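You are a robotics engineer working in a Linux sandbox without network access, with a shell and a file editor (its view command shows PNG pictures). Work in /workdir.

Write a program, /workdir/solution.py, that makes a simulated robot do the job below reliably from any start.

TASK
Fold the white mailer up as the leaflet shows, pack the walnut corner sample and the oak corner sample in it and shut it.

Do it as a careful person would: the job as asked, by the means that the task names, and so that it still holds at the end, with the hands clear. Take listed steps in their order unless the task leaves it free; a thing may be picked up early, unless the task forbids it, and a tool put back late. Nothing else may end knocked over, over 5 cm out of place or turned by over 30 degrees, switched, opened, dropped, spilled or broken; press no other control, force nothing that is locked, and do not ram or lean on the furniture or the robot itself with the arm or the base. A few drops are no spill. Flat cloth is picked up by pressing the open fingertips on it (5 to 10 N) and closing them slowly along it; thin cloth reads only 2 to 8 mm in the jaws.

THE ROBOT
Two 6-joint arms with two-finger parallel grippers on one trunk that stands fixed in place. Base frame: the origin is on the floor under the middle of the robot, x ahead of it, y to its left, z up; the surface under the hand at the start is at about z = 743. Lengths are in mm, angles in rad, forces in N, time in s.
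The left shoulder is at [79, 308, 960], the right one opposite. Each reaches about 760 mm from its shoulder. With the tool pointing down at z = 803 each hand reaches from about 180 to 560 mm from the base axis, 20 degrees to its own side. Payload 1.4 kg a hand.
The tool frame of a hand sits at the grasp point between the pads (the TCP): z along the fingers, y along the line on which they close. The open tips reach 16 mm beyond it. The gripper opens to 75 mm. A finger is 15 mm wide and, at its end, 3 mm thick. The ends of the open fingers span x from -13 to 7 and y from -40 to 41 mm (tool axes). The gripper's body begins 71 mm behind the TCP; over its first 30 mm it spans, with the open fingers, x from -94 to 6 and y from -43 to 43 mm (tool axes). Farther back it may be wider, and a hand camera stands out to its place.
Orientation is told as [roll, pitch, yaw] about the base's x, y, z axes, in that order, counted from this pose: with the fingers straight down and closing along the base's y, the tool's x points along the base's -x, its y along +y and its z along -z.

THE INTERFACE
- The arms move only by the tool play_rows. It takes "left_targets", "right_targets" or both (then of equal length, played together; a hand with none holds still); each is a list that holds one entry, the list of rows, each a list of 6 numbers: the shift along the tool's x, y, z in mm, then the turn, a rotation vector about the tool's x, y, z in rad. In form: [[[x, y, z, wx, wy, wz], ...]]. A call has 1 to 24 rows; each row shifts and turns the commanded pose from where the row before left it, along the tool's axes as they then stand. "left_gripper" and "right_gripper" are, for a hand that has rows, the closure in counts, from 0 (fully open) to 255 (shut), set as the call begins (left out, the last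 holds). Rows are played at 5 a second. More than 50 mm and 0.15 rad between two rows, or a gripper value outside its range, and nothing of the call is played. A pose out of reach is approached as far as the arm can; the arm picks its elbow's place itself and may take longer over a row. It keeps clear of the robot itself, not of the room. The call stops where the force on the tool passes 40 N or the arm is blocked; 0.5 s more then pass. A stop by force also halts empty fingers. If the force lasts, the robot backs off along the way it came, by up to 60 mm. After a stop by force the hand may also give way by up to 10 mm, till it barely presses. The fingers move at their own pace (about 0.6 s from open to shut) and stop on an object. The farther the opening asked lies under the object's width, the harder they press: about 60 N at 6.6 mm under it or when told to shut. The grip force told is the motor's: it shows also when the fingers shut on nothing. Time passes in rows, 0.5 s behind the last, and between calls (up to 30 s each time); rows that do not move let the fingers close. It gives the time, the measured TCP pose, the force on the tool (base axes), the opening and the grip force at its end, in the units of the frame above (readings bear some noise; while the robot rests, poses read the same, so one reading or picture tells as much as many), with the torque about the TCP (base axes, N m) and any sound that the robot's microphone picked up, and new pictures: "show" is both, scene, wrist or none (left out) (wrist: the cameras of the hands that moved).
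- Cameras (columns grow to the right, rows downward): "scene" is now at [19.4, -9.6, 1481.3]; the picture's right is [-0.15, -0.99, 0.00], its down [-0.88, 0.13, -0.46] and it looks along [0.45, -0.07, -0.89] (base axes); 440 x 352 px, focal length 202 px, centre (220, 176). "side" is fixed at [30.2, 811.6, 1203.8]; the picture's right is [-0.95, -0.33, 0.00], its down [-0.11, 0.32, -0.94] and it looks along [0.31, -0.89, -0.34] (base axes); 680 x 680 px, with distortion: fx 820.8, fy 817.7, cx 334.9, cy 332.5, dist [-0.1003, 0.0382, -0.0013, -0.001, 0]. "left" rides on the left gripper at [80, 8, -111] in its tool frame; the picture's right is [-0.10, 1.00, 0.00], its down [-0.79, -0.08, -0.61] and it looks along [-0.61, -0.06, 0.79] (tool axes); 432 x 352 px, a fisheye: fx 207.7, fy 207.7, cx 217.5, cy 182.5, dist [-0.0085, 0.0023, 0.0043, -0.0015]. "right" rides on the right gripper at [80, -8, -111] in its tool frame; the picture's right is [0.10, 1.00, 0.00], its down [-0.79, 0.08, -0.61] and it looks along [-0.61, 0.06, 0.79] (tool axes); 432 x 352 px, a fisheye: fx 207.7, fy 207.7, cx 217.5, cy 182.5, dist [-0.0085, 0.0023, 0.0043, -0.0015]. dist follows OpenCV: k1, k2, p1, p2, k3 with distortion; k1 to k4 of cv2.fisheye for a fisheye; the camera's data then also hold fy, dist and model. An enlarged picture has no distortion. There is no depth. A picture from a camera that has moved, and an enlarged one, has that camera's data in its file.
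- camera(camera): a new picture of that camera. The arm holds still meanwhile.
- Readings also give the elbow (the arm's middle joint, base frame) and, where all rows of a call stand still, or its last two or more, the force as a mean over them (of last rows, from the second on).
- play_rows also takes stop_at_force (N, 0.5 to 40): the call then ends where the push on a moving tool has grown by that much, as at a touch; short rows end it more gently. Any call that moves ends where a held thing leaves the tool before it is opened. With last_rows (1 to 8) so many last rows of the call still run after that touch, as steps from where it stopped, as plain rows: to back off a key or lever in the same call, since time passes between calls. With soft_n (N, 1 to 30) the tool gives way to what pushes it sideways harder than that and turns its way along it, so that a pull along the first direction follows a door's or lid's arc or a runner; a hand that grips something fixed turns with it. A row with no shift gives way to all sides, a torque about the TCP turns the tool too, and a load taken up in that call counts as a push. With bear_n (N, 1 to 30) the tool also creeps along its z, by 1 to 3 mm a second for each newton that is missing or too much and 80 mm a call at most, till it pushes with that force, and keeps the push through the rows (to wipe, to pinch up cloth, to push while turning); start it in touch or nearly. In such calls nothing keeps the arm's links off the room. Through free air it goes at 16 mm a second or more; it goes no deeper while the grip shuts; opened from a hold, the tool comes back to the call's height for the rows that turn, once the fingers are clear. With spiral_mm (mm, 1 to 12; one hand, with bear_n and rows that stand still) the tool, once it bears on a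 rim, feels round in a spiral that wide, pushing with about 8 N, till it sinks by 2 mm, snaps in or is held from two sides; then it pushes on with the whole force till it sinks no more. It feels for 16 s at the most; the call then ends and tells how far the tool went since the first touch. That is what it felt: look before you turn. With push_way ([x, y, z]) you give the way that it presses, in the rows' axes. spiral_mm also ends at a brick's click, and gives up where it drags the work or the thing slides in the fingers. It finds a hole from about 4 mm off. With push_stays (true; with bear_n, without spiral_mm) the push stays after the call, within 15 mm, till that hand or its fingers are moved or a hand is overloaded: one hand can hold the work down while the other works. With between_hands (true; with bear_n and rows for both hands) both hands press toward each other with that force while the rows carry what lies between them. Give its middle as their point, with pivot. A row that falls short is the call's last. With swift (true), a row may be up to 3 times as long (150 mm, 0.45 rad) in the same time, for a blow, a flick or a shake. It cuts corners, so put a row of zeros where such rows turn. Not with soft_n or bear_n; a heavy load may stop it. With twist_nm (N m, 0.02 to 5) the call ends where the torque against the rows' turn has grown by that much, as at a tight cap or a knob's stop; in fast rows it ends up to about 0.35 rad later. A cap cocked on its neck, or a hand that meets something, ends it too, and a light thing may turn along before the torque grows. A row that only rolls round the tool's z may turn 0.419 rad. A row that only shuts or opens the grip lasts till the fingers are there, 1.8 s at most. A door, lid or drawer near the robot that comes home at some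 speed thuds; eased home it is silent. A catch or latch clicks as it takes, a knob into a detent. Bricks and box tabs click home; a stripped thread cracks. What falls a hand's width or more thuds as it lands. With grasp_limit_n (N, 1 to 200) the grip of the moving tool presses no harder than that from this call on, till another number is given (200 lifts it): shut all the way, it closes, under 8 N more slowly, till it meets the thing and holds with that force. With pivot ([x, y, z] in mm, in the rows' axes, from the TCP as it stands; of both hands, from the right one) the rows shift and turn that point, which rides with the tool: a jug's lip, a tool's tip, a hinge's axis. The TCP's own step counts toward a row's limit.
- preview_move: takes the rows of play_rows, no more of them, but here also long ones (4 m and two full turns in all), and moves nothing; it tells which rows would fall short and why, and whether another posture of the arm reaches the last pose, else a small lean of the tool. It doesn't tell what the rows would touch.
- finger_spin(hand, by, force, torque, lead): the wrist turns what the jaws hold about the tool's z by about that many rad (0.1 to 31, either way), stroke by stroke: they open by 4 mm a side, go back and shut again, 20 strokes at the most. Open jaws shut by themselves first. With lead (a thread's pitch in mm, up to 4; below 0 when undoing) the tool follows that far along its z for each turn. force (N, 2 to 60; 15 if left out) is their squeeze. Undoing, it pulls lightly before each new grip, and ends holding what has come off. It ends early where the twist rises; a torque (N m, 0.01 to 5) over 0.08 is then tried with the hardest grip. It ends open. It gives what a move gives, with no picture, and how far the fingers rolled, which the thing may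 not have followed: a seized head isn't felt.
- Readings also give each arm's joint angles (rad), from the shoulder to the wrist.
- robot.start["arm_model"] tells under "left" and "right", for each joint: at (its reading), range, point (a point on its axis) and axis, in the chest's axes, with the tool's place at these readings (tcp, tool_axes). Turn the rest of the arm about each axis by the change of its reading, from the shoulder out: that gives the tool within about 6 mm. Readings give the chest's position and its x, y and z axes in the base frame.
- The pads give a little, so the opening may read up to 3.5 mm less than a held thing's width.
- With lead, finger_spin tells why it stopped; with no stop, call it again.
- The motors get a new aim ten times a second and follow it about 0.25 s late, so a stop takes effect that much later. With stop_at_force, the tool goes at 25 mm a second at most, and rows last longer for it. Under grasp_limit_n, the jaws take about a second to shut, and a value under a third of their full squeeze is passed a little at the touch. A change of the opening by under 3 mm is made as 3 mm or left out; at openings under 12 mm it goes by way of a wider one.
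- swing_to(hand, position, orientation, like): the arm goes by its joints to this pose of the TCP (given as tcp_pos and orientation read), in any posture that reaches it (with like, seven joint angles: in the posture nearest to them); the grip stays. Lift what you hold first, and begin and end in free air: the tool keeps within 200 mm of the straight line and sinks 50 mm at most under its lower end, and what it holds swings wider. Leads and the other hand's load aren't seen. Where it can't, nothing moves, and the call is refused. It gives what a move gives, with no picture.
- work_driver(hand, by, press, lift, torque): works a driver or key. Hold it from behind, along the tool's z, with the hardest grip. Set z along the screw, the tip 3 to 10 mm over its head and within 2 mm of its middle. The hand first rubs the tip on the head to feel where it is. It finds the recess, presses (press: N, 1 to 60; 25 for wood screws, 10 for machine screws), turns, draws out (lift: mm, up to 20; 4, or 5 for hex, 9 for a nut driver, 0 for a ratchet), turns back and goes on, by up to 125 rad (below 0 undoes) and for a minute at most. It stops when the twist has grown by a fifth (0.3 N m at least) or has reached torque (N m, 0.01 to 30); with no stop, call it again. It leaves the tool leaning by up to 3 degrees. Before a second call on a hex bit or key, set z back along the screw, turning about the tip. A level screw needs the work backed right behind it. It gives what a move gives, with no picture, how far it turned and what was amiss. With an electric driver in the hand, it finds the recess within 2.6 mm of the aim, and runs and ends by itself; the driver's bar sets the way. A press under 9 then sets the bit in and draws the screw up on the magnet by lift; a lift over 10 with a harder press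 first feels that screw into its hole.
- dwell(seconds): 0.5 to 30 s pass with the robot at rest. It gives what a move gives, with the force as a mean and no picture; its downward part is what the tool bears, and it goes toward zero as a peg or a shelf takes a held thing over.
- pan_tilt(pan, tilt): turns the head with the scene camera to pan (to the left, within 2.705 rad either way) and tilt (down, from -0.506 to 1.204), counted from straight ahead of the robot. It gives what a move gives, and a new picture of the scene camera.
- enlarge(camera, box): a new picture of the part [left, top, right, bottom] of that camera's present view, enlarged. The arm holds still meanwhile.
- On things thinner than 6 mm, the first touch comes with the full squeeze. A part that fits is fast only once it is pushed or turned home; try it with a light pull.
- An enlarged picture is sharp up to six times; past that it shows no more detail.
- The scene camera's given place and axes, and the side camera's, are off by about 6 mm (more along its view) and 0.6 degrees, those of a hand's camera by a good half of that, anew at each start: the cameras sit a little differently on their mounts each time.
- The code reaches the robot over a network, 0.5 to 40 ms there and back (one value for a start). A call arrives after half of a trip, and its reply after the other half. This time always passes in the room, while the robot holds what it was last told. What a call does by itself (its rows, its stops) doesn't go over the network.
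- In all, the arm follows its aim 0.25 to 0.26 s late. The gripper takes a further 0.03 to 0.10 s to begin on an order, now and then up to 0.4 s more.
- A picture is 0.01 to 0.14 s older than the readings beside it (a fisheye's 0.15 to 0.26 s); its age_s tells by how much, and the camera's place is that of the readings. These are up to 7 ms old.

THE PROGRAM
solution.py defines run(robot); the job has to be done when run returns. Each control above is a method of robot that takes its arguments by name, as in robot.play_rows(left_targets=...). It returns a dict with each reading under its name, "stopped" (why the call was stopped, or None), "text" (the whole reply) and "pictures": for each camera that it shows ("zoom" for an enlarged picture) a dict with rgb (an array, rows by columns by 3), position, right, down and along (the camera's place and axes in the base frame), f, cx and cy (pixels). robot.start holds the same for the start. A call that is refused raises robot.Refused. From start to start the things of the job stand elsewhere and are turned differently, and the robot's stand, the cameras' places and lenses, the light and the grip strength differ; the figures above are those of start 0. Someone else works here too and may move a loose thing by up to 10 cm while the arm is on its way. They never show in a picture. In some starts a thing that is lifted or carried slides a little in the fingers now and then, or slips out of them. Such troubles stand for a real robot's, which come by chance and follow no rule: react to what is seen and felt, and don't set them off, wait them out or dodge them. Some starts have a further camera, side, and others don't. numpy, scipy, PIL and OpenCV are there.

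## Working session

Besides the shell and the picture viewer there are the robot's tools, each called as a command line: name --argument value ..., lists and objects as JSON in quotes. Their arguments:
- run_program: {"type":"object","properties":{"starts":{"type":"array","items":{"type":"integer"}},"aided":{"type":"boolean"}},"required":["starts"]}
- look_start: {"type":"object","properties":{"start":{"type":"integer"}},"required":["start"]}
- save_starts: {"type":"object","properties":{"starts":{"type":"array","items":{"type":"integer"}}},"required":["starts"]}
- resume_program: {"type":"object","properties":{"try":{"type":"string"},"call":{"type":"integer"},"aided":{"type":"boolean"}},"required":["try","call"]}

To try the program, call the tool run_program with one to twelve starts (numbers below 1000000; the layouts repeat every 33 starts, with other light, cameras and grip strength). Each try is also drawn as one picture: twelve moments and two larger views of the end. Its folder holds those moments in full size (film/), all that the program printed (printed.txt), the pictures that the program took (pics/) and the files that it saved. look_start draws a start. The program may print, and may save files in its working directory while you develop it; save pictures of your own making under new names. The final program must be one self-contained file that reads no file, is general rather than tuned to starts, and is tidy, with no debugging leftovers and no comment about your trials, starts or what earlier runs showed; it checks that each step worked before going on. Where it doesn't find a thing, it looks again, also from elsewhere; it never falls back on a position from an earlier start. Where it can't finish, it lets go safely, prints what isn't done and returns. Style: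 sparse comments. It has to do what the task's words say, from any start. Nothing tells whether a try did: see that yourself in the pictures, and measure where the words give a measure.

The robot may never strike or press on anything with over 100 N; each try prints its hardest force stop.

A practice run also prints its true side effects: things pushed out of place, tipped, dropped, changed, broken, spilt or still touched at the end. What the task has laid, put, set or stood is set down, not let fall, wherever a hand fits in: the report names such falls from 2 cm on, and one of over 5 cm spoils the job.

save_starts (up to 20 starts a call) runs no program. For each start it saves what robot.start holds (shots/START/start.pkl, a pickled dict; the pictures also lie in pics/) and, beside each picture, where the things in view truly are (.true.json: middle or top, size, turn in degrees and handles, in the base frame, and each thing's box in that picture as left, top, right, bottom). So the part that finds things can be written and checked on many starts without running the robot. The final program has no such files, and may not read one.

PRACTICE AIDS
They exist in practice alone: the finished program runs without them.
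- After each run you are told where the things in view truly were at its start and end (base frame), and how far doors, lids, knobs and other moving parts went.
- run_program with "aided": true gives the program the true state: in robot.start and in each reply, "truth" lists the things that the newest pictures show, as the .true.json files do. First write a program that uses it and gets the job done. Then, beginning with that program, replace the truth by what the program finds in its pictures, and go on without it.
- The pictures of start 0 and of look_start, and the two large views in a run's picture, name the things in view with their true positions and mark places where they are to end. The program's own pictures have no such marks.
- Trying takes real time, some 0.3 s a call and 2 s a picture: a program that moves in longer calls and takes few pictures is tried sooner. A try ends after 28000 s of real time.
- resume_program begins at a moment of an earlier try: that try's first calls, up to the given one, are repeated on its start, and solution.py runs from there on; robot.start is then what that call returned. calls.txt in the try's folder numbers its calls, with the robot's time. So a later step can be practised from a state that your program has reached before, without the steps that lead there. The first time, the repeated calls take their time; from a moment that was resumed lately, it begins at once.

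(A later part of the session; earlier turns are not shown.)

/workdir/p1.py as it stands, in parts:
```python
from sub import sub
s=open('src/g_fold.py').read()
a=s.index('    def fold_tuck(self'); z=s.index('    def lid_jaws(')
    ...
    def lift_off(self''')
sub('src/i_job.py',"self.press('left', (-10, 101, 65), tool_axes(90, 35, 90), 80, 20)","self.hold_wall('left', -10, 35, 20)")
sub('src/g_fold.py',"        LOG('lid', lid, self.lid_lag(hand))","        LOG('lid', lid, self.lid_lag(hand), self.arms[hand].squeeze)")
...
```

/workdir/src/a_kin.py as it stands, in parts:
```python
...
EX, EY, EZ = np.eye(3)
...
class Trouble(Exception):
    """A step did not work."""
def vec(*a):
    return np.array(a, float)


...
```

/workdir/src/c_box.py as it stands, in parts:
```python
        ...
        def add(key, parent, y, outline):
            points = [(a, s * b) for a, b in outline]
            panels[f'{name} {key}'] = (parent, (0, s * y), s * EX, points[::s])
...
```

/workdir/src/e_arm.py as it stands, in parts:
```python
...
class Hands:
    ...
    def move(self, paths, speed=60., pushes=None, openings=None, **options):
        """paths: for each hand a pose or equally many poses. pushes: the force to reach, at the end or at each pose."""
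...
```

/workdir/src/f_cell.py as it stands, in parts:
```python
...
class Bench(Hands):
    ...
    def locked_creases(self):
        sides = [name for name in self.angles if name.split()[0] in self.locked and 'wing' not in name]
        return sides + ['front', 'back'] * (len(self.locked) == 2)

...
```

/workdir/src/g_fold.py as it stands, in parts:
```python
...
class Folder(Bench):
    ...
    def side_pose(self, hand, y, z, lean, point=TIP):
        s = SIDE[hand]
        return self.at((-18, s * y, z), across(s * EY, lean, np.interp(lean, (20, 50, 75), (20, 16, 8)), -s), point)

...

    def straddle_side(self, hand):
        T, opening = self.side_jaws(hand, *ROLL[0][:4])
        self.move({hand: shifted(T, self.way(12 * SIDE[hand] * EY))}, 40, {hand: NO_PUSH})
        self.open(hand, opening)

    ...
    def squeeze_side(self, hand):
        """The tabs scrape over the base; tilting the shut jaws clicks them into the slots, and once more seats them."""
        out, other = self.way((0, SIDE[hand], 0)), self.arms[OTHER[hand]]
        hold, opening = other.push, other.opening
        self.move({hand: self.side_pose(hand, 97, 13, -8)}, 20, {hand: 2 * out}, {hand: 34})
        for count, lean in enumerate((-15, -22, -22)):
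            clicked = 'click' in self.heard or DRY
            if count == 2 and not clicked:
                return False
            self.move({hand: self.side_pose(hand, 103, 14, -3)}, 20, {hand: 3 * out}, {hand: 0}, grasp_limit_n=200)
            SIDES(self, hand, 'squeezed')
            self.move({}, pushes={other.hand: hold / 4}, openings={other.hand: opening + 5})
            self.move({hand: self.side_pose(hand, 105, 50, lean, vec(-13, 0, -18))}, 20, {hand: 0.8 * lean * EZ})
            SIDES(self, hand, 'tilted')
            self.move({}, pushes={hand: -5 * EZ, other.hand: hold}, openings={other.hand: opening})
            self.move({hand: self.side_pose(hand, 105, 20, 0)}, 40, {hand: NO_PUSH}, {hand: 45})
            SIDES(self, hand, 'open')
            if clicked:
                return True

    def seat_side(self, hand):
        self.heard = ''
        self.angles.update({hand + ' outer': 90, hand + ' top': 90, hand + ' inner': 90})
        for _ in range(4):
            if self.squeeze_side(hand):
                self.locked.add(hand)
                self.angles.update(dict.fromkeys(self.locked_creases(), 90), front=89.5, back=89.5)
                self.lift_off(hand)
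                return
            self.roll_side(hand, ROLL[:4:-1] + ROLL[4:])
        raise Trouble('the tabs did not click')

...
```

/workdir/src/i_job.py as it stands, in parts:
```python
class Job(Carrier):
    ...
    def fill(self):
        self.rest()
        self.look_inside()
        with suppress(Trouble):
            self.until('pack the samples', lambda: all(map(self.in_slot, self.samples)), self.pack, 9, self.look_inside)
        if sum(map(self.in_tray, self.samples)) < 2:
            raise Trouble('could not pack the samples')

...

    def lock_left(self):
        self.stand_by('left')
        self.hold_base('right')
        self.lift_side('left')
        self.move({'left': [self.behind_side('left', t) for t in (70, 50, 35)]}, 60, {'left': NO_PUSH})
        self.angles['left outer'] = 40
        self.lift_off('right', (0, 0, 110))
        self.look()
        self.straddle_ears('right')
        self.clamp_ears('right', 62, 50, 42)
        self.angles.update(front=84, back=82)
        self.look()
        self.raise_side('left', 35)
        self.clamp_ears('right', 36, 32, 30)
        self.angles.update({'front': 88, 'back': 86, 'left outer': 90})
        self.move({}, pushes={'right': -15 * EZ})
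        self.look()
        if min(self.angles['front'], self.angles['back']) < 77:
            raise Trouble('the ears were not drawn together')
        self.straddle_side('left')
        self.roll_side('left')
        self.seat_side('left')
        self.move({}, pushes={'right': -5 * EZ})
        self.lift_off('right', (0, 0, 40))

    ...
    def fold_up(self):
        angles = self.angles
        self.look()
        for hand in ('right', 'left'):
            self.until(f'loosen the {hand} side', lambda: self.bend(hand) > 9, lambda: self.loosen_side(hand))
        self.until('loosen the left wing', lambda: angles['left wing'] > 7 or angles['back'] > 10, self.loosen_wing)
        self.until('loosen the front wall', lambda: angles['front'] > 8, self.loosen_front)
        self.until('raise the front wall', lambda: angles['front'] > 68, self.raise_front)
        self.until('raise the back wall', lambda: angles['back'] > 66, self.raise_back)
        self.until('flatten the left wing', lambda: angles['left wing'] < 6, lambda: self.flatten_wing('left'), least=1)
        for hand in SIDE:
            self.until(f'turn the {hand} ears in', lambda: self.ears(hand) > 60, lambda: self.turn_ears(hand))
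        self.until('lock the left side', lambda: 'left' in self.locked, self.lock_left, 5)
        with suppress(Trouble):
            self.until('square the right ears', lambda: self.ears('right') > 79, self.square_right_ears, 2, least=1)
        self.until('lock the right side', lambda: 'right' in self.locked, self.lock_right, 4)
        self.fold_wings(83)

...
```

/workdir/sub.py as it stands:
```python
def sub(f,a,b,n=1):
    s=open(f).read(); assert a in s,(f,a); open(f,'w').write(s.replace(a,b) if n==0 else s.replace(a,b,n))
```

```bash
cd /workdir && python3 - <<'E'
from sub import sub
sub('src/g_fold.py',"""            self.move({hand: self.side_pose(hand, 105, 50, lean, vec(-13, 0, -18))}, 20, {hand: 0.8 * lean * EZ})
""","""            with suppress(Trouble):
                self.move({hand: self.side_pose(hand, 105, 50, lean, vec(-13, 0, -18))}, 20, {hand: 0.8 * lean * EZ})
""")
sub('src/g_fold.py',"""                self.locked.add(hand)
                self.angles.update(dict.fromkeys(self.locked_creases(), 90), front=89.5, back=89.5)
""","""                self.note_locked(hand)
""")
sub('src/g_fold.py',"""    def seat_side(self, hand):""","""    def note_locked(self, hand):
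        self.locked.add(hand)
        self.angles.update(dict.fromkeys(self.locked_creases(), 90), front=89.5, back=89.5)

    def seat_side(self, hand):""")
sub('src/i_job.py',"""    def lock_left(self):""",'''    def is_locked(self, hand):
        """If the seating was cut short, a side that has clicked and does not spring back is locked all the same."""
        rolled = min(self.angles[f'{hand} {part}'] for part in ('outer', 'top', 'inner')) > 75
        if hand not in self.locked and rolled and 'click' in self.heard:
            self.note_locked(hand)
        return hand in self.locked

    def lock_left(self):''')
sub('src/i_job.py',"lambda: 'left' in self.locked","lambda: self.is_locked('left')")
sub('src/i_job.py',"lambda: 'right' in self.locked, self.lock_right, 4","lambda: self.is_locked('right'), self.lock_right, 5")
sub('src/g_fold.py',"""    def straddle_side(self, hand):
""","""    def straddle_side(self, hand):
        if self.angles[hand + ' outer'] < 55:
            raise Trouble('the side was not lifted')
""")
E
./go.sh; grep -n -B3 -A3 "^def full" lib0.py | head -5; sed -n '/^def full/,$p' lib0.py | cut -c1-220; sed -n '/def STAGE/,/^def [a-z]/p' dev.py | cut -c1-260 | head -30
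```

```text
CMD slab 21 left ['run:2630', 'full:2610', 'fold_up:2341', 'until:2120', 'attempt:2105', 'lock_left:2297', 'roll_side:1567']
TIGHT ['close_lid:2376', 'pinch_tuck:1675', 'pinch:1477'] left relax [-2. -4.  1.] gap 266 [ 85.  73. 222.]
dry ok
128-def RELAXED(b,h,T,P):
129-    w=deg(turn_vector((inverse(T)@P)[:3,:3]))
130-    if np.linalg.norm(w)>6 and getattr(RELAXED,'n',0)<Spy.n-5: RELAXED.n=Spy.n; LOG('RELAXED',h,w.round(),[f.name for f in traceback.extract_stack()[-6:-2]])
131:def full(robot,steps='set_up fold_up fill shut',ck=None):
132-    b=start(robot,ck) if ck else Job(Spy(robot))
def full(robot,steps='set_up fold_up fill shut',ck=None):
    b=start(robot,ck) if ck else Job(Spy(robot))
    try:
        for f in steps.split(): getattr(b,f)()
        LOG('DONE')
    except Trouble as e: LOG('GAVE UP',e)
    except Exception: LOG('CRASH',traceback.format_exc()[-900:])
    FINAL(b)
def FINAL(b):
    if DRY or not Spy.truth: return
    T=Spy.truth; z=T['white mailer']['centre'][2]
    LOG('FINAL',*[f"{k}={T[k].get('now')}@{T[k]['centre'][2]-z:.0f}" for k in T if k in NAMES and NAMES[k] in('lid','tuck','left wing','right wing','back')],*[f"{k[:3]}@{T[k]['centre'][2]-z:.0f}" for k in T if 'sample' i
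def again(robot,steps):
    full(robot,steps,find_ck(robot))
def find_ck(robot):
    import glob
    for d in sorted(glob.glob('/workdir/runs/*'))[::-1]:
        try: calls=[l.split() for l in open(d+'/calls.txt')]
        except OSError: continue
        for c in calls[::-1]:
            if c[0].isdigit() and abs(float(c[1])-robot.start['time'])<.35 and glob.glob(f'{d}/ck_{c[0]}.pkl'):
                A=pickle.load(open(f'{d}/ck_{c[0]}.pkl','rb'))[1]['arms']
                if 'left_tcp_pos' not in robot.start or all(np.linalg.norm(A[h]['raw'][:3,3]-robot.start[h+'_tcp_pos'])<3 for h in SIDE): LOG('FROM',d,c[0]); return f'{d[14:]}/ck_{c[0]}.pkl'
```

run_program --starts '[331,333,337,341,349,350,352,354,355,356,358,361]' --aided true

```text
start 331: the program ran to its end; ended at 1187 s after 668 calls; force stops 0; side effects: none; picture: runs/160_start331/film.png
truly, at the start (base frame, mm): white mailer middle [389.0, 83.0, 747.0], turned -73.0 degrees; walnut corner sample middle [482.0, 456.0, 755.0], turned 146.0 degrees; white mailer inside top [393.0, 84.0, 748.0], turned -73.0 degrees; oak corner sample middle [506.0, -196.0, 755.0], turned 76.0 degrees; white mailer right front ear middle [335.0, -74.0, 747.0], turned to -0.0 degrees (shut 90.0, open 0.0); white mailer right outer wall middle [429.0, -52.0, 747.0], turned to 0.0 degrees (shut 90.0, open 0.0); white mailer right wall top middle [439.0, -85.0, 747.0], turned to -0.0 degrees (shut 90.0, open 0.0); white mailer front wall middle [295.0, 55.0, 747.0], turned to 0.0 degrees (shut 90.0, open 0.0); shirt mount middle [212.0, 703.0, 744.0], turned -76.0 degrees; white mailer right inner wall middle [449.0, -118.0, 747.0], turned to -0.0 degrees (shut 90.0, open 0.0); white mailer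 right back ear middle [520.0, -19.0, 747.0], turned to 0.0 degrees (shut 90.0, open 0.0); packing work board middle [528.0, 20.0, 741.0], turned -73.0 degrees; white mailer back wall middle [483.0, 111.0, 747.0], turned to 0.0 degrees (shut 90.0, open 0.0); white mailer left front ear middle [258.0, 184.0, 747.0], turned to -0.0 degrees (shut 90.0, open 0.0); white mailer left outer wall middle [349.0, 217.0, 747.0], turned to 0.0 degrees (shut 90.0, open 0.0); white mailer right lid wing middle [611.0, 23.0, 747.0], turned to 0.0 degrees (shut 90.0, open 0.0)
truly, at the end (base frame, mm): white mailer middle [400.0, 100.0, 747.0], turned -84.0 degrees; walnut corner sample middle [404.0, 121.0, 758.0], turned -174.0 degrees; white mailer inside top [404.0, 100.0, 748.0], turned -84.0 degrees; oak corner sample middle [412.0, 76.0, 758.0], turned 5.0 degrees; shirt mount middle [212.0, 703.0, 744.0], turned -76.0 degrees; white mailer left wall top middle [389.0, 204.0, 810.0], turned to 92.9 degrees (shut 90.0, open 0.0); white mailer left front ear middle [352.0, 200.0, 778.0], turned to 89.6 degrees (shut 90.0, open 0.0); white mailer left outer wall middle [389.0, 208.0, 779.0], turned to 89.6 degrees (shut 90.0, open 0.0); white mailer left inner wall middle [389.0, 201.0, 779.0], turned to 86.4 degrees (shut 90.0, open 0.0); white mailer left lid wing middle [390.0, 196.0, 784.0], turned to 90.2 degrees (shut 90.0, open 0.0); white mailer left back ear middle [425.0, 208.0, 777.0], turned to 89.6 degrees (shut 90.0, open 0.0); white mailer right front ear middle [375.0, -9.0, 778.0], turned to 89.6 degrees (shut 90.0, open 0.0); white mailer right wall top middle [412.0, -5.0, 810.0], turned to 91.6 degrees (shut 90.0, open 0.0)
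truly, parts that move: white mailer right front ear turns from 90 (shut) to 0 (open) degrees: -0 at the start, -8.3 to 158.5 on the way, 89.6 at the end; white mailer right outer wall turns from 90 (shut) to 0 (open) degrees: 0 at the start, -0.1 to 90.5 on the way, 89.6 at the end; white mailer right wall top turns from 90 (shut) to 0 (open) degrees: -0 at the start, -0.2 to 99 on the way, 91.6 at the end; white mailer front wall turns from 90 (shut) to 0 (open) degrees: 0 at the start, 0 to 138.9 on the way, 89.2 at the end; white mailer right inner wall turns from 90 (shut) to 0 (open) degrees: -0 at the start, -0 to 110.5 on the way, 87.7 at the end; white mailer right back ear turns from 90 (shut) to 0 (open) degrees: 0 at the start, -9.6 to 162 on the way, 89.6 at the end; white mailer back wall turns from 90 (shut) to 0 (open) degrees: 0 at the start, 0 to 91.2 on the way, 90.6 at the end; white mailer left front ear turns from 90 (shut) to 0 (open) degrees: -0 at the start, -8.3 to 113.3 on the way, 89.6 at the end

start 333: the program ran to its end; ended at 1271 s after 727 calls; force stops 0; side effects: none; picture: runs/160_start333/film.png
truly, at the start (base frame, mm): white mailer middle [444.0, -123.0, 741.0], turned -95.0 degrees; walnut corner sample middle [709.0, 222.0, 750.0], turned -22.0 degrees; white mailer inside top [448.0, -124.0, 743.0], turned -95.0 degrees; oak corner sample middle [451.0, -505.0, 750.0], turned -139.0 degrees; white mailer right front ear middle [336.0, -249.0, 741.0], turned to -0.0 degrees (shut 90.0, open 0.0); white mailer right wall top middle [428.0, -298.0, 741.0], turned to -0.0 degrees (shut 90.0, open 0.0); white mailer right inner wall middle [425.0, -332.0, 741.0], turned to -0.0 degrees (shut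 90.0, open 0.0); white mailer right outer wall middle [431.0, -263.0, 741.0], turned to 0.0 degrees (shut 90.0, open 0.0); white mailer right back ear middle [528.0, -266.0, 741.0], turned to 0.0 degrees (shut 90.0, open 0.0); white mailer front wall middle [347.0, -115.0, 741.0], turned to 0.0 degrees (shut 90.0, open 0.0); packing work board middle [550.0, -233.0, 735.0], turned -95.0 degrees; white mailer back wall middle [542.0, -132.0, 741.0], turned to 0.0 degrees (shut 90.0, open 0.0); white mailer right lid wing middle [628.0, -261.0, 741.0], turned to 0.0 degrees (shut 90.0, open 0.0); shirt mount middle [562.0, 532.0, 739.0], turned -101.0 degrees; white mailer left front ear middle [360.0, 20.0, 741.0], turned to -0.0 degrees (shut 90.0, open 0.0); white mailer lid middle [638.0, -141.0, 741.0], turned to -0.0 degrees (shut 90.0, open 0.0)
truly, at the end (base frame, mm): white mailer middle [423.0, -80.0, 741.0], turned -92.0 degrees; walnut corner sample middle [425.0, -100.0, 753.0], turned -2.0 degrees; white mailer inside top [427.0, -80.0, 743.0], turned -92.0 degrees; oak corner sample middle [426.0, -56.0, 753.0], turned 178.0 degrees; shirt mount middle [562.0, 532.0, 739.0], turned -101.0 degrees; white mailer right wall top middle [419.0, -185.0, 804.0], turned to 92.7 degrees (shut 90.0, open 0.0); white mailer right front ear middle [382.0, -184.0, 772.0], turned to 89.6 degrees (shut 90.0, open 0.0); white mailer left wall top middle [427.0, 25.0, 804.0], turned to 91.8 degrees (shut 90.0, open 0.0); white mailer left front ear middle [390.0, 26.0, 772.0], turned to 89.6 degrees (shut 90.0, open 0.0)
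truly, parts that move: white mailer right front ear turns from 90 (shut) to 0 (open) degrees: -0 at the start, -5.3 to 153.4 on the way, 89.6 at the end; white mailer right wall top turns from 90 (shut) to 0 (open) degrees: -0 at the start, -0 to 99 on the way, 92.7 at the end; white mailer right inner wall turns from 90 (shut) to 0 (open) degrees: -0 at the start, -0 to 112.2 on the way, 86.6 at the end; white mailer right outer wall turns from 90 (shut) to 0 (open) degrees: 0 at the start, -0.1 to 90.4 on the way, 89.6 at the end; white mailer right back ear turns from 90 (shut) to 0 (open) degrees: 0 at the start, -7.7 to 167.8 on the way, 89.6 at the end; white mailer front wall turns from 90 (shut) to 0 (open) degrees: 0 at the start, 0 to 137.4 on the way, 89.2 at the end; white mailer back wall turns from 90 (shut) to 0 (open) degrees: 0 at the start, 0 to 91.2 on the way, 90.6 at the end; white mailer right lid wing turns from 90 (shut) to 0 (open) degrees: 0 at the start, 0 to 172 on the way, 90.5 at the end

start 337: the program ran to its end; ended at 1204 s after 689 calls; force stops 0; side effects: none; picture: runs/160_start337/film.png
truly, at the start (base frame, mm): white mailer middle [386.0, -154.0, 751.0], turned -78.0 degrees; walnut corner sample middle [641.0, 115.0, 760.0], turned 86.0 degrees; white mailer inside top [390.0, -153.0, 753.0], turned -78.0 degrees; oak corner sample middle [400.0, -482.0, 760.0], turned 31.0 degrees; white mailer right front ear middle [320.0, -306.0, 751.0], turned to -0.0 degrees (shut 90.0, open 0.0); white mailer right wall top middle [424.0, -324.0, 751.0], turned to -0.0 degrees (shut 90.0, open 0.0); white mailer right inner wall middle [431.0, -358.0, 751.0], turned to -0.0 degrees (shut 90.0,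 open 0.0); white mailer right outer wall middle [416.0, -290.0, 751.0], turned to 0.0 degrees (shut 90.0, open 0.0); packing work board middle [462.0, -270.0, 745.0], turned -95.0 degrees; white mailer front wall middle [290.0, -175.0, 751.0], turned to 0.0 degrees (shut 90.0, open 0.0); shirt mount middle [457.0, 517.0, 749.0], turned -98.0 degrees; white mailer right back ear middle [509.0, -264.0, 751.0], turned to 0.0 degrees (shut 90.0, open 0.0); white mailer back wall middle [482.0, -132.0, 751.0], turned to -0.0 degrees (shut 90.0, open 0.0); white mailer right lid wing middle [603.0, -229.0, 751.0], turned to 0.0 degrees (shut 90.0, open 0.0); white mailer left front ear middle [262.0, -43.0, 751.0], turned to -0.0 degrees (shut 90.0, open 0.0); mailer leaflet middle [605.0, -588.0, 882.0], turned -95.0 degrees
truly, at the end (base frame, mm): white mailer middle [379.0, 6.0, 751.0], turned -89.0 degrees; walnut corner sample middle [384.0, 29.0, 763.0], turned -178.0 degrees; white mailer inside top [383.0, 6.0, 753.0], turned -89.0 degrees; oak corner sample middle [383.0, -14.0, 763.0], turned 1.0 degrees; white mailer left wall top middle [377.0, 112.0, 814.0], turned to 92.3 degrees (shut 90.0, open 0.0); shirt mount middle [457.0, 517.0, 749.0], turned -98.0 degrees; white mailer left front ear middle [340.0, 111.0, 782.0], turned to 89.6 degrees (shut 90.0, open 0.0); white mailer left outer wall middle [377.0, 115.0, 783.0], turned to 89.6 degrees (shut 90.0, open 0.0); white mailer left lid wing middle [377.0, 104.0, 788.0], turned to 89.1 degrees (shut 90.0, open 0.0); white mailer left inner wall middle [377.0, 108.0, 783.0], turned to 87.0 degrees (shut 90.0, open 0.0); white mailer left back ear middle [413.0, 112.0, 781.0], turned to 89.6 degrees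 (shut 90.0, open 0.0); mailer leaflet middle [605.0, -588.0, 882.0], turned -95.0 degrees; packing work board middle [462.0, -270.0, 745.0], turned -95.0 degrees; white mailer front wall middle [312.0, 5.0, 782.0], turned to 89.2 degrees (shut 90.0, open 0.0); white mailer lid middle [380.0, 6.0, 812.0], turned to 91.5 degrees (shut 90.0, open 0.0); white mailer tuck flap middle [315.0, 5.0, 781.0], turned to 88.1 degrees (shut 90.0, open 0.0)
truly, parts that move: white mailer right front ear turns from 90 (shut) to 0 (open) degrees: -0 at the start, -6.1 to 165.2 on the way, 89.6 at the end; white mailer right wall top turns from 90 (shut) to 0 (open) degrees: -0 at the start, -0 to 99.7 on the way, 92 at the end; white mailer right inner wall turns from 90 (shut) to 0 (open) degrees: -0 at the start, -0.1 to 113.4 on the way, 87.4 at the end; white mailer right outer wall turns from 90 (shut) to 0 (open) degrees: 0 at the start, 0 to 90.5 on the way, 89.6 at the end; white mailer front wall turns from 90 (shut) to 0 (open) degrees: 0 at the start, 0 to 137.8 on the way, 89.2 at the end; white mailer right back ear turns from 90 (shut) to 0 (open) degrees: 0 at the start, -8.6 to 160.9 on the way, 89.6 at the end; white mailer back wall turns from 90 (shut) to 0 (open) degrees: -0 at the start, -0 to 91.2 on the way, 90.6 at the end; white mailer right lid wing turns from 90 (shut) to 0 (open) degrees: 0 at the start, 0 to 172 on the way, 90.1 at the end

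start 341: the program ran to its end; ended at 1279 s after 751 calls; force stops 0; side effects: none; picture: runs/160_start341/film.png
truly, at the start (base frame, mm): white mailer middle [345.0, -38.0, 760.0], turned -95.0 degrees; walnut corner sample middle [519.0, 238.0, 768.0], turned -71.0 degrees; white mailer inside top [349.0, -38.0, 761.0], turned -95.0 degrees; oak corner sample middle [381.0, -440.0, 768.0], turned -103.0 degrees; white mailer right wall top middle [330.0, -212.0, 760.0], turned to -0.0 degrees (shut 90.0, open 0.0); white mailer right inner wall middle [327.0, -246.0, 760.0], turned to -0.0 degrees (shut 90.0, open 0.0); white mailer right outer wall middle [333.0, -177.0, 760.0], turned to 0.0 degrees (shut 90.0, open 0.0); white mailer right front ear middle [237.0, -164.0, 760.0], turned to -0.0 degrees (shut 90.0, open 0.0); white mailer right back ear middle [430.0, -181.0, 760.0], turned to 0.0 degrees (shut 90.0, open 0.0); packing work board middle [451.0, -148.0, 754.0], turned -95.0 degrees; white mailer right lid wing middle [530.0, -175.0, 760.0], turned to 0.0 degrees (shut 90.0, open 0.0); white mailer front wall middle [248.0, -29.0, 760.0], turned to 0.0 degrees (shut 90.0, open 0.0); white mailer back wall middle [443.0, -47.0, 760.0], turned to 0.0 degrees (shut 90.0, open 0.0); white mailer lid middle [539.0, -55.0, 760.0], turned to -0.0 degrees (shut 90.0, open 0.0); shirt mount middle [443.0, 605.0, 757.0], turned -98.0 degrees; mailer leaflet middle [592.0, -466.0, 891.0], turned -95.0 degrees
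truly, at the end (base frame, mm): white mailer middle [388.0, -13.0, 760.0], turned -91.0 degrees; walnut corner sample middle [388.0, -33.0, 771.0], turned 90.0 degrees; white mailer inside top [392.0, -13.0, 761.0], turned -91.0 degrees; oak corner sample middle [392.0, 8.0, 771.0], turned -91.0 degrees; shirt mount middle [443.0, 605.0, 757.0], turned -98.0 degrees; mailer leaflet middle [593.0, -466.0, 891.0], turned -95.0 degrees; white mailer left wall top middle [389.0, 92.0, 823.0], turned to 91.5 degrees (shut 90.0, open 0.0); white mailer left front ear middle [352.0, 92.0, 790.0], turned to 89.6 degrees (shut 90.0, open 0.0); white mailer left outer wall middle [389.0, 95.0, 791.0], turned to 89.6 degrees (shut 90.0, open 0.0); white mailer left inner wall middle [389.0, 88.0, 791.0], turned to 87.8 degrees (shut 90.0, open 0.0); white mailer left lid wing middle [389.0, 84.0, 797.0], turned to 89.1 degrees (shut 90.0, open 0.0); white mailer left back ear middle [426.0, 92.0, 790.0], turned to 89.6 degrees (shut 90.0, open 0.0); white mailer right wall top middle [387.0, -118.0, 822.0], turned to 92.5 degrees (shut 90.0, open 0.0); white mailer right front ear middle [350.0, -118.0, 790.0], turned to 89.6 degrees (shut 90.0, open 0.0); white mailer right outer wall middle [387.0, -122.0, 791.0], turned to 89.6 degrees (shut 90.0, open 0.0); white mailer right inner wall middle [387.0, -114.0, 791.0], turned to 86.8 degrees (shut 90.0, open 0.0)
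truly, parts that move: white mailer right wall top turns from 90 (shut) to 0 (open) degrees: -0 at the start, -0 to 98.5 on the way, 92.5 at the end; white mailer right inner wall turns from 90 (shut) to 0 (open) degrees: -0 at the start, -0 to 112 on the way, 86.8 at the end; white mailer right outer wall turns from 90 (shut) to 0 (open) degrees: 0 at the start, -0.1 to 90.4 on the way, 89.6 at the end; white mailer right front ear turns from 90 (shut) to 0 (open) degrees: -0 at the start, -6.4 to 156.1 on the way, 89.6 at the end; white mailer right back ear turns from 90 (shut) to 0 (open) degrees: 0 at the start, -9.3 to 164.8 on the way, 89.6 at the end; white mailer right lid wing turns from 90 (shut) to 0 (open) degrees: 0 at the start, 0 to 172 on the way, 91.6 at the end; white mailer front wall turns from 90 (shut) to 0 (open) degrees: 0 at the start, 0 to 137.9 on the way, 89.2 at the end; white mailer back wall turns from 90 (shut) to 0 (open) degrees: 0 at the start, 0 to 91.4 on the way, 90.6 at the end

start 349: the program ran to its end; ended at 1331 s after 784 calls; force stops 0; side effects: none; picture: runs/160_start349/film.png
truly, at the start (base frame, mm): white mailer middle [346.0, 83.0, 746.0], turned -81.0 degrees; walnut corner sample middle [447.0, 436.0, 754.0], turned 119.0 degrees; white mailer inside top [350.0, 84.0, 747.0], turned -81.0 degrees; oak corner sample middle [484.0, -266.0, 754.0], turned -152.0 degrees; shirt mount middle [249.0, 733.0, 743.0], turned -83.0 degrees; white mailer left inner wall middle [313.0, 290.0, 746.0], turned to -0.0 degrees (shut 90.0, open 0.0); white mailer left wall top middle [318.0, 256.0, 746.0], turned to -0.0 degrees (shut 90.0, open 0.0); mailer leaflet middle [691.0, -271.0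, 877.0], turned -81.0 degrees; white mailer right inner wall middle [380.0, -123.0, 746.0], turned to -0.0 degrees (shut 90.0, open 0.0); white mailer left outer wall middle [324.0, 221.0, 746.0], turned to 0.0 degrees (shut 90.0, open 0.0); white mailer left back ear middle [420.0, 232.0, 746.0], turned to 0.0 degrees (shut 90.0, open 0.0); white mailer right wall top middle [374.0, -90.0, 746.0], turned to -0.0 degrees (shut 90.0, open 0.0); white mailer left front ear middle [229.0, 201.0, 746.0], turned to -0.0 degrees (shut 90.0, open 0.0); shirt chart middle [609.0, 827.0, 868.0], turned -83.0 degrees; white mailer right outer wall middle [369.0, -55.0, 746.0], turned to 0.0 degrees (shut 90.0, open 0.0); white mailer right front ear middle [272.0, -65.0, 746.0], turned to -0.0 degrees (shut 90.0, open 0.0)
truly, at the end (base frame, mm): white mailer middle [415.0, 95.0, 746.0], turned -80.0 degrees; walnut corner sample middle [419.0, 73.0, 757.0], turned 10.0 degrees; white mailer inside top [419.0, 96.0, 747.0], turned -80.0 degrees; oak corner sample middle [431.0, 109.0, 757.0], turned -171.0 degrees; shirt mount middle [249.0, 733.0, 743.0], turned -83.0 degrees; white mailer left wall top middle [396.0, 199.0, 809.0], turned to 92.6 degrees (shut 90.0, open 0.0); white mailer left front ear middle [360.0, 192.0, 777.0], turned to 89.6 degrees (shut 90.0, open 0.0); white mailer left outer wall middle [396.0, 202.0, 778.0], turned to 89.6 degrees (shut 90.0, open 0.0); white mailer left inner wall middle [397.0, 195.0, 778.0], turned to 86.8 degrees (shut 90.0, open 0.0); white mailer left lid wing middle [398.0, 190.0, 783.0], turned to 90.6 degrees (shut 90.0, open 0.0); white mailer left back ear middle [432.0, 205.0, 776.0], turned to 89.6 degrees (shut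 90.0, open 0.0); white mailer right front ear middle [397.0, -15.0, 777.0], turned to 89.6 degrees (shut 90.0, open 0.0); white mailer right wall top middle [433.0, -9.0, 809.0], turned to 91.6 degrees (shut 90.0, open 0.0)
truly, parts that move: white mailer left inner wall turns from 90 (shut) to 0 (open) degrees: -0 at the start, -0.1 to 112.5 on the way, 86.8 at the end; white mailer left wall top turns from 90 (shut) to 0 (open) degrees: -0 at the start, -0 to 99.4 on the way, 92.6 at the end; white mailer right inner wall turns from 90 (shut) to 0 (open) degrees: -0 at the start, -0.1 to 113.5 on the way, 87.8 at the end; white mailer left outer wall turns from 90 (shut) to 0 (open) degrees: 0 at the start, -0.1 to 90.6 on the way, 89.6 at the end; white mailer left back ear turns from 90 (shut) to 0 (open) degrees: 0 at the start, -10.2 to 135.3 on the way, 89.6 at the end; white mailer right wall top turns from 90 (shut) to 0 (open) degrees: -0 at the start, -0 to 98.9 on the way, 91.6 at the end; white mailer left front ear turns from 90 (shut) to 0 (open) degrees: -0 at the start, -7.2 to 115.7 on the way, 89.6 at the end; white mailer right outer wall turns from 90 (shut) to 0 (open) degrees: 0 at the start, -0.1 to 90.4 on the way, 89.6 at the end

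start 350: the program ran to its end; ended at 1144 s after 667 calls; force stops 0; side effects: none; picture: runs/160_start350/film.png
truly, at the start (base frame, mm): white mailer middle [378.0, -17.0, 754.0], turned -86.0 degrees; walnut corner sample middle [611.0, 223.0, 762.0], turned 110.0 degrees; white mailer inside top [382.0, -17.0, 755.0], turned -86.0 degrees; oak corner sample middle [515.0, -260.0, 762.0], turned -2.0 degrees; shirt mount middle [365.0, 701.0, 751.0], turned -87.0 degrees; white mailer left inner wall middle [364.0, 192.0, 754.0], turned to -0.0 degrees (shut 90.0, open 0.0); white mailer right inner wall middle [391.0, -226.0, 754.0], turned to -0.0 degrees (shut 90.0, open 0.0); white mailer right wall top middle [389.0, -191.0, 754.0], turned to -0.0 degrees (shut 90.0, open 0.0); white mailer left wall top middle [366.0, 158.0, 754.0], turned to -0.0 degrees (shut 90.0, open 0.0); white mailer right front ear middle [290.0, -158.0, 754.0], turned to -0.0 degrees (shut 90.0, open 0.0); white mailer right outer wall middle [387.0, -157.0, 754.0], turned to 0.0 degrees (shut 90.0, open 0.0); white mailer left front ear middle [272.0, 111.0, 754.0], turned to -0.0 degrees (shut 90.0, open 0.0); white mailer left outer wall middle [368.0, 123.0, 754.0], turned to 0.0 degrees (shut 90.0, open 0.0)
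truly, at the end (base frame, mm): white mailer middle [396.0, -18.0, 754.0], turned -88.0 degrees; walnut corner sample middle [402.0, -39.0, 765.0], turned 92.0 degrees; white mailer inside top [400.0, -18.0, 755.0], turned -88.0 degrees; oak corner sample middle [399.0, -2.0, 765.0], turned -88.0 degrees; shirt mount middle [365.0, 701.0, 751.0], turned -87.0 degrees; white mailer right wall top middle [399.0, -123.0, 817.0], turned to 92.8 degrees (shut 90.0, open 0.0); white mailer left wall top middle [393.0, 87.0, 817.0], turned to 92.4 degrees (shut 90.0, open 0.0); white mailer right outer wall middle [399.0, -127.0, 785.0], turned to 89.6 degrees (shut 90.0, open 0.0); white mailer left front ear middle [356.0, 86.0, 784.0], turned to 89.6 degrees (shut 90.0, open 0.0); white mailer right inner wall middle [399.0, -119.0, 785.0], turned to 86.5 degrees (shut 90.0, open 0.0); white mailer right lid wing middle [399.0, -115.0, 791.0], turned to 89.9 degrees (shut 90.0, open 0.0); white mailer left outer wall middle [393.0, 90.0, 785.0], turned to 89.6 degrees (shut 90.0, open 0.0); white mailer left inner wall middle [394.0, 83.0, 785.0], turned to 86.9 degrees (shut 90.0, open 0.0); white mailer left lid wing middle [394.0, 79.0, 791.0], turned to 90.6 degrees (shut 90.0, open 0.0); white mailer right back ear middle [436.0, -122.0, 784.0], turned to 89.6 degrees (shut 90.0, open 0.0); white mailer left back ear middle [430.0, 88.0, 784.0], turned to 89.6 degrees (shut 90.0, open 0.0)
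truly, parts that move: white mailer left inner wall turns from 90 (shut) to 0 (open) degrees: -0 at the start, -0.1 to 114.2 on the way, 86.9 at the end; white mailer right inner wall turns from 90 (shut) to 0 (open) degrees: -0 at the start, -0 to 113.4 on the way, 86.5 at the end; white mailer right wall top turns from 90 (shut) to 0 (open) degrees: -0 at the start, -0 to 99.5 on the way, 92.8 at the end; white mailer left wall top turns from 90 (shut) to 0 (open) degrees: -0 at the start, -0 to 98.9 on the way, 92.4 at the end; white mailer right front ear turns from 90 (shut) to 0 (open) degrees: -0 at the start, -6.3 to 162.4 on the way, 89.6 at the end; white mailer right outer wall turns from 90 (shut) to 0 (open) degrees: 0 at the start, -0.1 to 90.5 on the way, 89.6 at the end; white mailer left front ear turns from 90 (shut) to 0 (open) degrees: -0 at the start, -6.3 to 114.8 on the way, 89.6 at the end; white mailer left outer wall turns from 90 (shut) to 0 (open) degrees: 0 at the start, -0.1 to 90.5 on the way, 89.6 at the end

start 352: the program ran to its end; ended at 1250 s after 740 calls; force stops 0; side effects: none; picture: runs/160_start352/film.png
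truly, at the start (base frame, mm): white mailer middle [394.0, 32.0, 751.0], turned -81.0 degrees; walnut corner sample middle [514.0, 326.0, 759.0], turned -88.0 degrees; white mailer inside top [398.0, 32.0, 752.0], turned -81.0 degrees; oak corner sample middle [520.0, -260.0, 759.0], turned -50.0 degrees; white mailer right front ear middle [320.0, -117.0, 751.0], turned to -0.0 degrees (shut 90.0, open 0.0); white mailer front wall middle [297.0, 16.0, 751.0], turned to 0.0 degrees (shut 90.0, open 0.0); shirt mount middle [257.0, 686.0, 748.0], turned -78.0 degrees; white mailer right outer wall middle [416.0, -106.0, 751.0], turned to 0.0 degrees (shut 90.0, open 0.0); white mailer right wall top middle [422.0, -141.0, 751.0], turned to -0.0 degrees (shut 90.0, open 0.0); white mailer right inner wall middle [427.0, -175.0, 751.0], turned to -0.0 degrees (shut 90.0, open 0.0); white mailer left inner wall middle [361.0, 238.0, 751.0], turned to -0.0 degrees (shut 90.0, open 0.0); white mailer left front ear middle [277.0, 150.0, 751.0], turned to -0.0 degrees (shut 90.0, open 0.0); white mailer left wall top middle [366.0, 204.0, 751.0], turned to -0.0 degrees (shut 90.0, open 0.0); white mailer right back ear middle [511.0, -86.0, 751.0], turned to 0.0 degrees (shut 90.0, open 0.0); white mailer back wall middle [491.0, 47.0, 751.0], turned to 0.0 degrees (shut 90.0, open 0.0); packing work board middle [523.0, -49.0, 745.0], turned -81.0 degrees
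truly, at the end (base frame, mm): white mailer middle [408.0, 30.0, 751.0], turned -87.0 degrees; walnut corner sample middle [405.0, 54.0, 762.0], turned 180.0 degrees; white mailer inside top [412.0, 30.0, 752.0], turned -87.0 degrees; oak corner sample middle [409.0, 9.0, 762.0], turned 3.0 degrees; shirt mount middle [257.0, 686.0, 748.0], turned -78.0 degrees; white mailer left wall top middle [403.0, 135.0, 814.0], turned to 92.6 degrees (shut 90.0, open 0.0); white mailer left front ear middle [366.0, 133.0, 782.0], turned to 89.6 degrees (shut 90.0, open 0.0); white mailer right wall top middle [413.0, -75.0, 814.0], turned to 92.6 degrees (shut 90.0, open 0.0); white mailer right front ear middle [376.0, -77.0, 782.0], turned to 89.6 degrees (shut 90.0, open 0.0); white mailer left outer wall middle [403.0, 138.0, 783.0], turned to 89.6 degrees (shut 90.0, open 0.0); white mailer left inner wall middle [403.0, 131.0, 783.0], turned to 86.7 degrees (shut 90.0, open 0.0); white mailer left lid wing middle [404.0, 127.0, 788.0], turned to 89.1 degrees (shut 90.0, open 0.0); white mailer right outer wall middle [413.0, -79.0, 783.0], turned to 89.6 degrees (shut 90.0, open 0.0); white mailer right inner wall middle [413.0, -71.0, 783.0], turned to 86.7 degrees (shut 90.0, open 0.0); white mailer right lid wing middle [413.0, -67.0, 788.0], turned to 91.1 degrees (shut 90.0, open 0.0); white mailer left back ear middle [439.0, 137.0, 781.0], turned to 89.6 degrees (shut 90.0, open 0.0)
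truly, parts that move: white mailer right front ear turns from 90 (shut) to 0 (open) degrees: -0 at the start, -6.7 to 151.3 on the way, 89.6 at the end; white mailer front wall turns from 90 (shut) to 0 (open) degrees: 0 at the start, 0 to 138.1 on the way, 89.2 at the end; white mailer right outer wall turns from 90 (shut) to 0 (open) degrees: 0 at the start, -0.1 to 90.5 on the way, 89.6 at the end; white mailer right wall top turns from 90 (shut) to 0 (open) degrees: -0 at the start, -0 to 99 on the way, 92.6 at the end; white mailer right inner wall turns from 90 (shut) to 0 (open) degrees: -0 at the start, -0 to 113.1 on the way, 86.7 at the end; white mailer left inner wall turns from 90 (shut) to 0 (open) degrees: -0 at the start, -0 to 116.2 on the way, 86.7 at the end; white mailer left front ear turns from 90 (shut) to 0 (open) degrees: -0 at the start, -6.7 to 116.4 on the way, 89.6 at the end; white mailer left wall top turns from 90 (shut) to 0 (open) degrees: -0 at the start, -0.1 to 98 on the way, 92.6 at the end

start 354: the program ran to its end; ended at 1264 s after 728 calls; force stops 0; side effects: none; picture: runs/160_start354/film.png
truly, at the start (base frame, mm): white mailer middle [368.0, 27.0, 752.0], turned -92.0 degrees; walnut corner sample middle [616.0, 263.0, 761.0], turned -30.0 degrees; white mailer inside top [372.0, 27.0, 754.0], turned -92.0 degrees; oak corner sample middle [377.0, -318.0, 761.0], turned -134.0 degrees; white mailer right front ear middle [267.0, -104.0, 752.0], turned to -0.0 degrees (shut 90.0, open 0.0); white mailer right outer wall middle [364.0, -112.0, 752.0], turned to 0.0 degrees (shut 90.0, open 0.0); white mailer right wall top middle [363.0, -147.0, 752.0], turned to -0.0 degrees (shut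 90.0, open 0.0); white mailer right inner wall middle [362.0, -182.0, 752.0], turned to -0.0 degrees (shut 90.0, open 0.0); white mailer right back ear middle [461.0, -110.0, 752.0], turned to 0.0 degrees (shut 90.0, open 0.0); white mailer front wall middle [271.0, 31.0, 752.0], turned to 0.0 degrees (shut 90.0, open 0.0); packing work board middle [480.0, -76.0, 746.0], turned -92.0 degrees; white mailer back wall middle [466.0, 24.0, 752.0], turned to 0.0 degrees (shut 90.0, open 0.0); shirt mount middle [358.0, 698.0, 750.0], turned -92.0 degrees; white mailer right lid wing middle [561.0, -99.0, 752.0], turned to 0.0 degrees (shut 90.0, open 0.0); white mailer left inner wall middle [375.0, 237.0, 752.0], turned to -0.0 degrees (shut 90.0, open 0.0); white mailer lid middle [563.0, 21.0, 752.0], turned to -0.0 degrees (shut 90.0, open 0.0)
truly, at the end (base frame, mm): white mailer middle [396.0, 8.0, 752.0], turned -88.0 degrees; walnut corner sample middle [402.0, -19.0, 764.0], turned 4.0 degrees; white mailer inside top [400.0, 8.0, 754.0], turned -88.0 degrees; oak corner sample middle [397.0, 25.0, 764.0], turned -177.0 degrees; shirt mount middle [358.0, 698.0, 750.0], turned -92.0 degrees; white mailer right wall top middle [400.0, -97.0, 815.0], turned to 92.4 degrees (shut 90.0, open 0.0); white mailer right front ear middle [363.0, -99.0, 783.0], turned to 89.6 degrees (shut 90.0, open 0.0); white mailer left wall top middle [392.0, 113.0, 815.0], turned to 91.9 degrees (shut 90.0, open 0.0); white mailer right outer wall middle [400.0, -101.0, 784.0], turned to 89.6 degrees (shut 90.0, open 0.0); white mailer left front ear middle [355.0, 111.0, 783.0], turned to 89.6 degrees (shut 90.0, open 0.0); mailer leaflet middle [639.0, -386.0, 883.0], turned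 -92.0 degrees; white mailer right inner wall middle [400.0, -94.0, 784.0], turned to 87.0 degrees (shut 90.0, open 0.0); white mailer right lid wing middle [400.0, -89.0, 789.0], turned to 91.2 degrees (shut 90.0, open 0.0); white mailer left outer wall middle [392.0, 116.0, 784.0], turned to 89.6 degrees (shut 90.0, open 0.0); white mailer left inner wall middle [392.0, 109.0, 784.0], turned to 87.4 degrees (shut 90.0, open 0.0); white mailer left lid wing middle [393.0, 105.0, 789.0], turned to 90.1 degrees (shut 90.0, open 0.0)
truly, parts that move: white mailer right front ear turns from 90 (shut) to 0 (open) degrees: -0 at the start, -6.9 to 166.8 on the way, 89.6 at the end; white mailer right outer wall turns from 90 (shut) to 0 (open) degrees: 0 at the start, -0.1 to 90.4 on the way, 89.6 at the end; white mailer right wall top turns from 90 (shut) to 0 (open) degrees: -0 at the start, -0.4 to 98.3 on the way, 92.4 at the end; white mailer right inner wall turns from 90 (shut) to 0 (open) degrees: -0 at the start, -0 to 112.9 on the way, 87 at the end; white mailer right back ear turns from 90 (shut) to 0 (open) degrees: 0 at the start, -8.5 to 159.7 on the way, 89.6 at the end; white mailer front wall turns from 90 (shut) to 0 (open) degrees: 0 at the start, 0 to 138.2 on the way, 89.2 at the end; white mailer back wall turns from 90 (shut) to 0 (open) degrees: 0 at the start, 0 to 91.2 on the way, 90.6 at the end; white mailer right lid wing turns from 90 (shut) to 0 (open) degrees: 0 at the start, 0 to 172 on the way, 91.2 at the end

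start 355: the program ran to its end; ended at 1285 s after 744 calls; force stops 0; side effects: none; picture: runs/160_start355/film.png
truly, at the start (base frame, mm): white mailer middle [354.0, 100.0, 745.0], turned -76.0 degrees; walnut corner sample middle [562.0, 389.0, 753.0], turned 82.0 degrees; white mailer inside top [357.0, 101.0, 746.0], turned -76.0 degrees; oak corner sample middle [475.0, -172.0, 753.0], turned 80.0 degrees; shirt mount middle [175.0, 707.0, 742.0], turned -75.0 degrees; white mailer left inner wall middle [303.0, 303.0, 745.0], turned to -0.0 degrees (shut 90.0, open 0.0); white mailer left wall top middle [312.0, 269.0, 745.0], turned to -0.0 degrees (shut 90.0, open 0.0); white mailer left outer wall middle [320.0, 236.0, 745.0], turned to 0.0 degrees (shut 90.0, open 0.0); white mailer left front ear middle [227.0, 207.0, 745.0], turned to -0.0 degrees (shut 90.0, open 0.0); white mailer left back ear middle [415.0, 254.0, 745.0], turned to 0.0 degrees (shut 90.0, open 0.0); white mailer right inner wall middle [404.0, -103.0, 745.0], turned to -0.0 degrees (shut 90.0, open 0.0); white mailer right wall top middle [396.0, -70.0, 745.0], turned to -0.0 degrees (shut 90.0, open 0.0); white mailer right front ear middle [292.0, -54.0, 745.0], turned to -0.0 degrees (shut 90.0, open 0.0); white mailer left lid wing middle [515.0, 264.0, 745.0], turned to 0.0 degrees (shut 90.0, open 0.0)
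truly, at the end (base frame, mm): white mailer middle [413.0, 110.0, 745.0], turned -79.0 degrees; walnut corner sample middle [424.0, 83.0, 756.0], turned 13.0 degrees; white mailer inside top [417.0, 111.0, 746.0], turned -79.0 degrees; oak corner sample middle [414.0, 128.0, 756.0], turned -168.0 degrees; shirt mount middle [175.0, 707.0, 742.0], turned -75.0 degrees; white mailer left wall top middle [393.0, 213.0, 808.0], turned to 89.3 degrees (shut 90.0, open 0.0); white mailer left front ear middle [356.0, 206.0, 775.0], turned to 89.6 degrees (shut 90.0, open 0.0); white mailer left outer wall middle [392.0, 216.0, 776.0], turned to 89.6 degrees (shut 90.0, open 0.0); white mailer left inner wall middle [393.0, 209.0, 777.0], turned to 90.0 degrees (shut 90.0, open 0.0); white mailer left lid wing middle [395.0, 205.0, 782.0], turned to 91.0 degrees (shut 90.0, open 0.0); white mailer left back ear middle [428.0, 220.0, 775.0], turned to 89.6 degrees (shut 90.0, open 0.0)
truly, parts that move: white mailer left inner wall turns from 90 (shut) to 0 (open) degrees: -0 at the start, -0 to 112 on the way, 90 at the end; white mailer left wall top turns from 90 (shut) to 0 (open) degrees: -0 at the start, -0 to 98.2 on the way, 89.3 at the end; white mailer left outer wall turns from 90 (shut) to 0 (open) degrees: 0 at the start, -0.1 to 90.5 on the way, 89.6 at the end; white mailer left front ear turns from 90 (shut) to 0 (open) degrees: -0 at the start, -7.8 to 114.8 on the way, 89.6 at the end; white mailer left back ear turns from 90 (shut) to 0 (open) degrees: 0 at the start, -8.9 to 135.6 on the way, 89.6 at the end; white mailer right inner wall turns from 90 (shut) to 0 (open) degrees: -0 at the start, -0 to 109.9 on the way, 87.5 at the end; white mailer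 right wall top turns from 90 (shut) to 0 (open) degrees: -0 at the start, -0.1 to 99.2 on the way, 91.9 at the end; white mailer right front ear turns from 90 (shut) to 0 (open) degrees: -0 at the start, -7.8 to 157.7 on the way, 89.6 at the end

start 356: the program ran to its end; ended at 1315 s after 762 calls; force stops 0; side effects: none; picture: runs/160_start356/film.png
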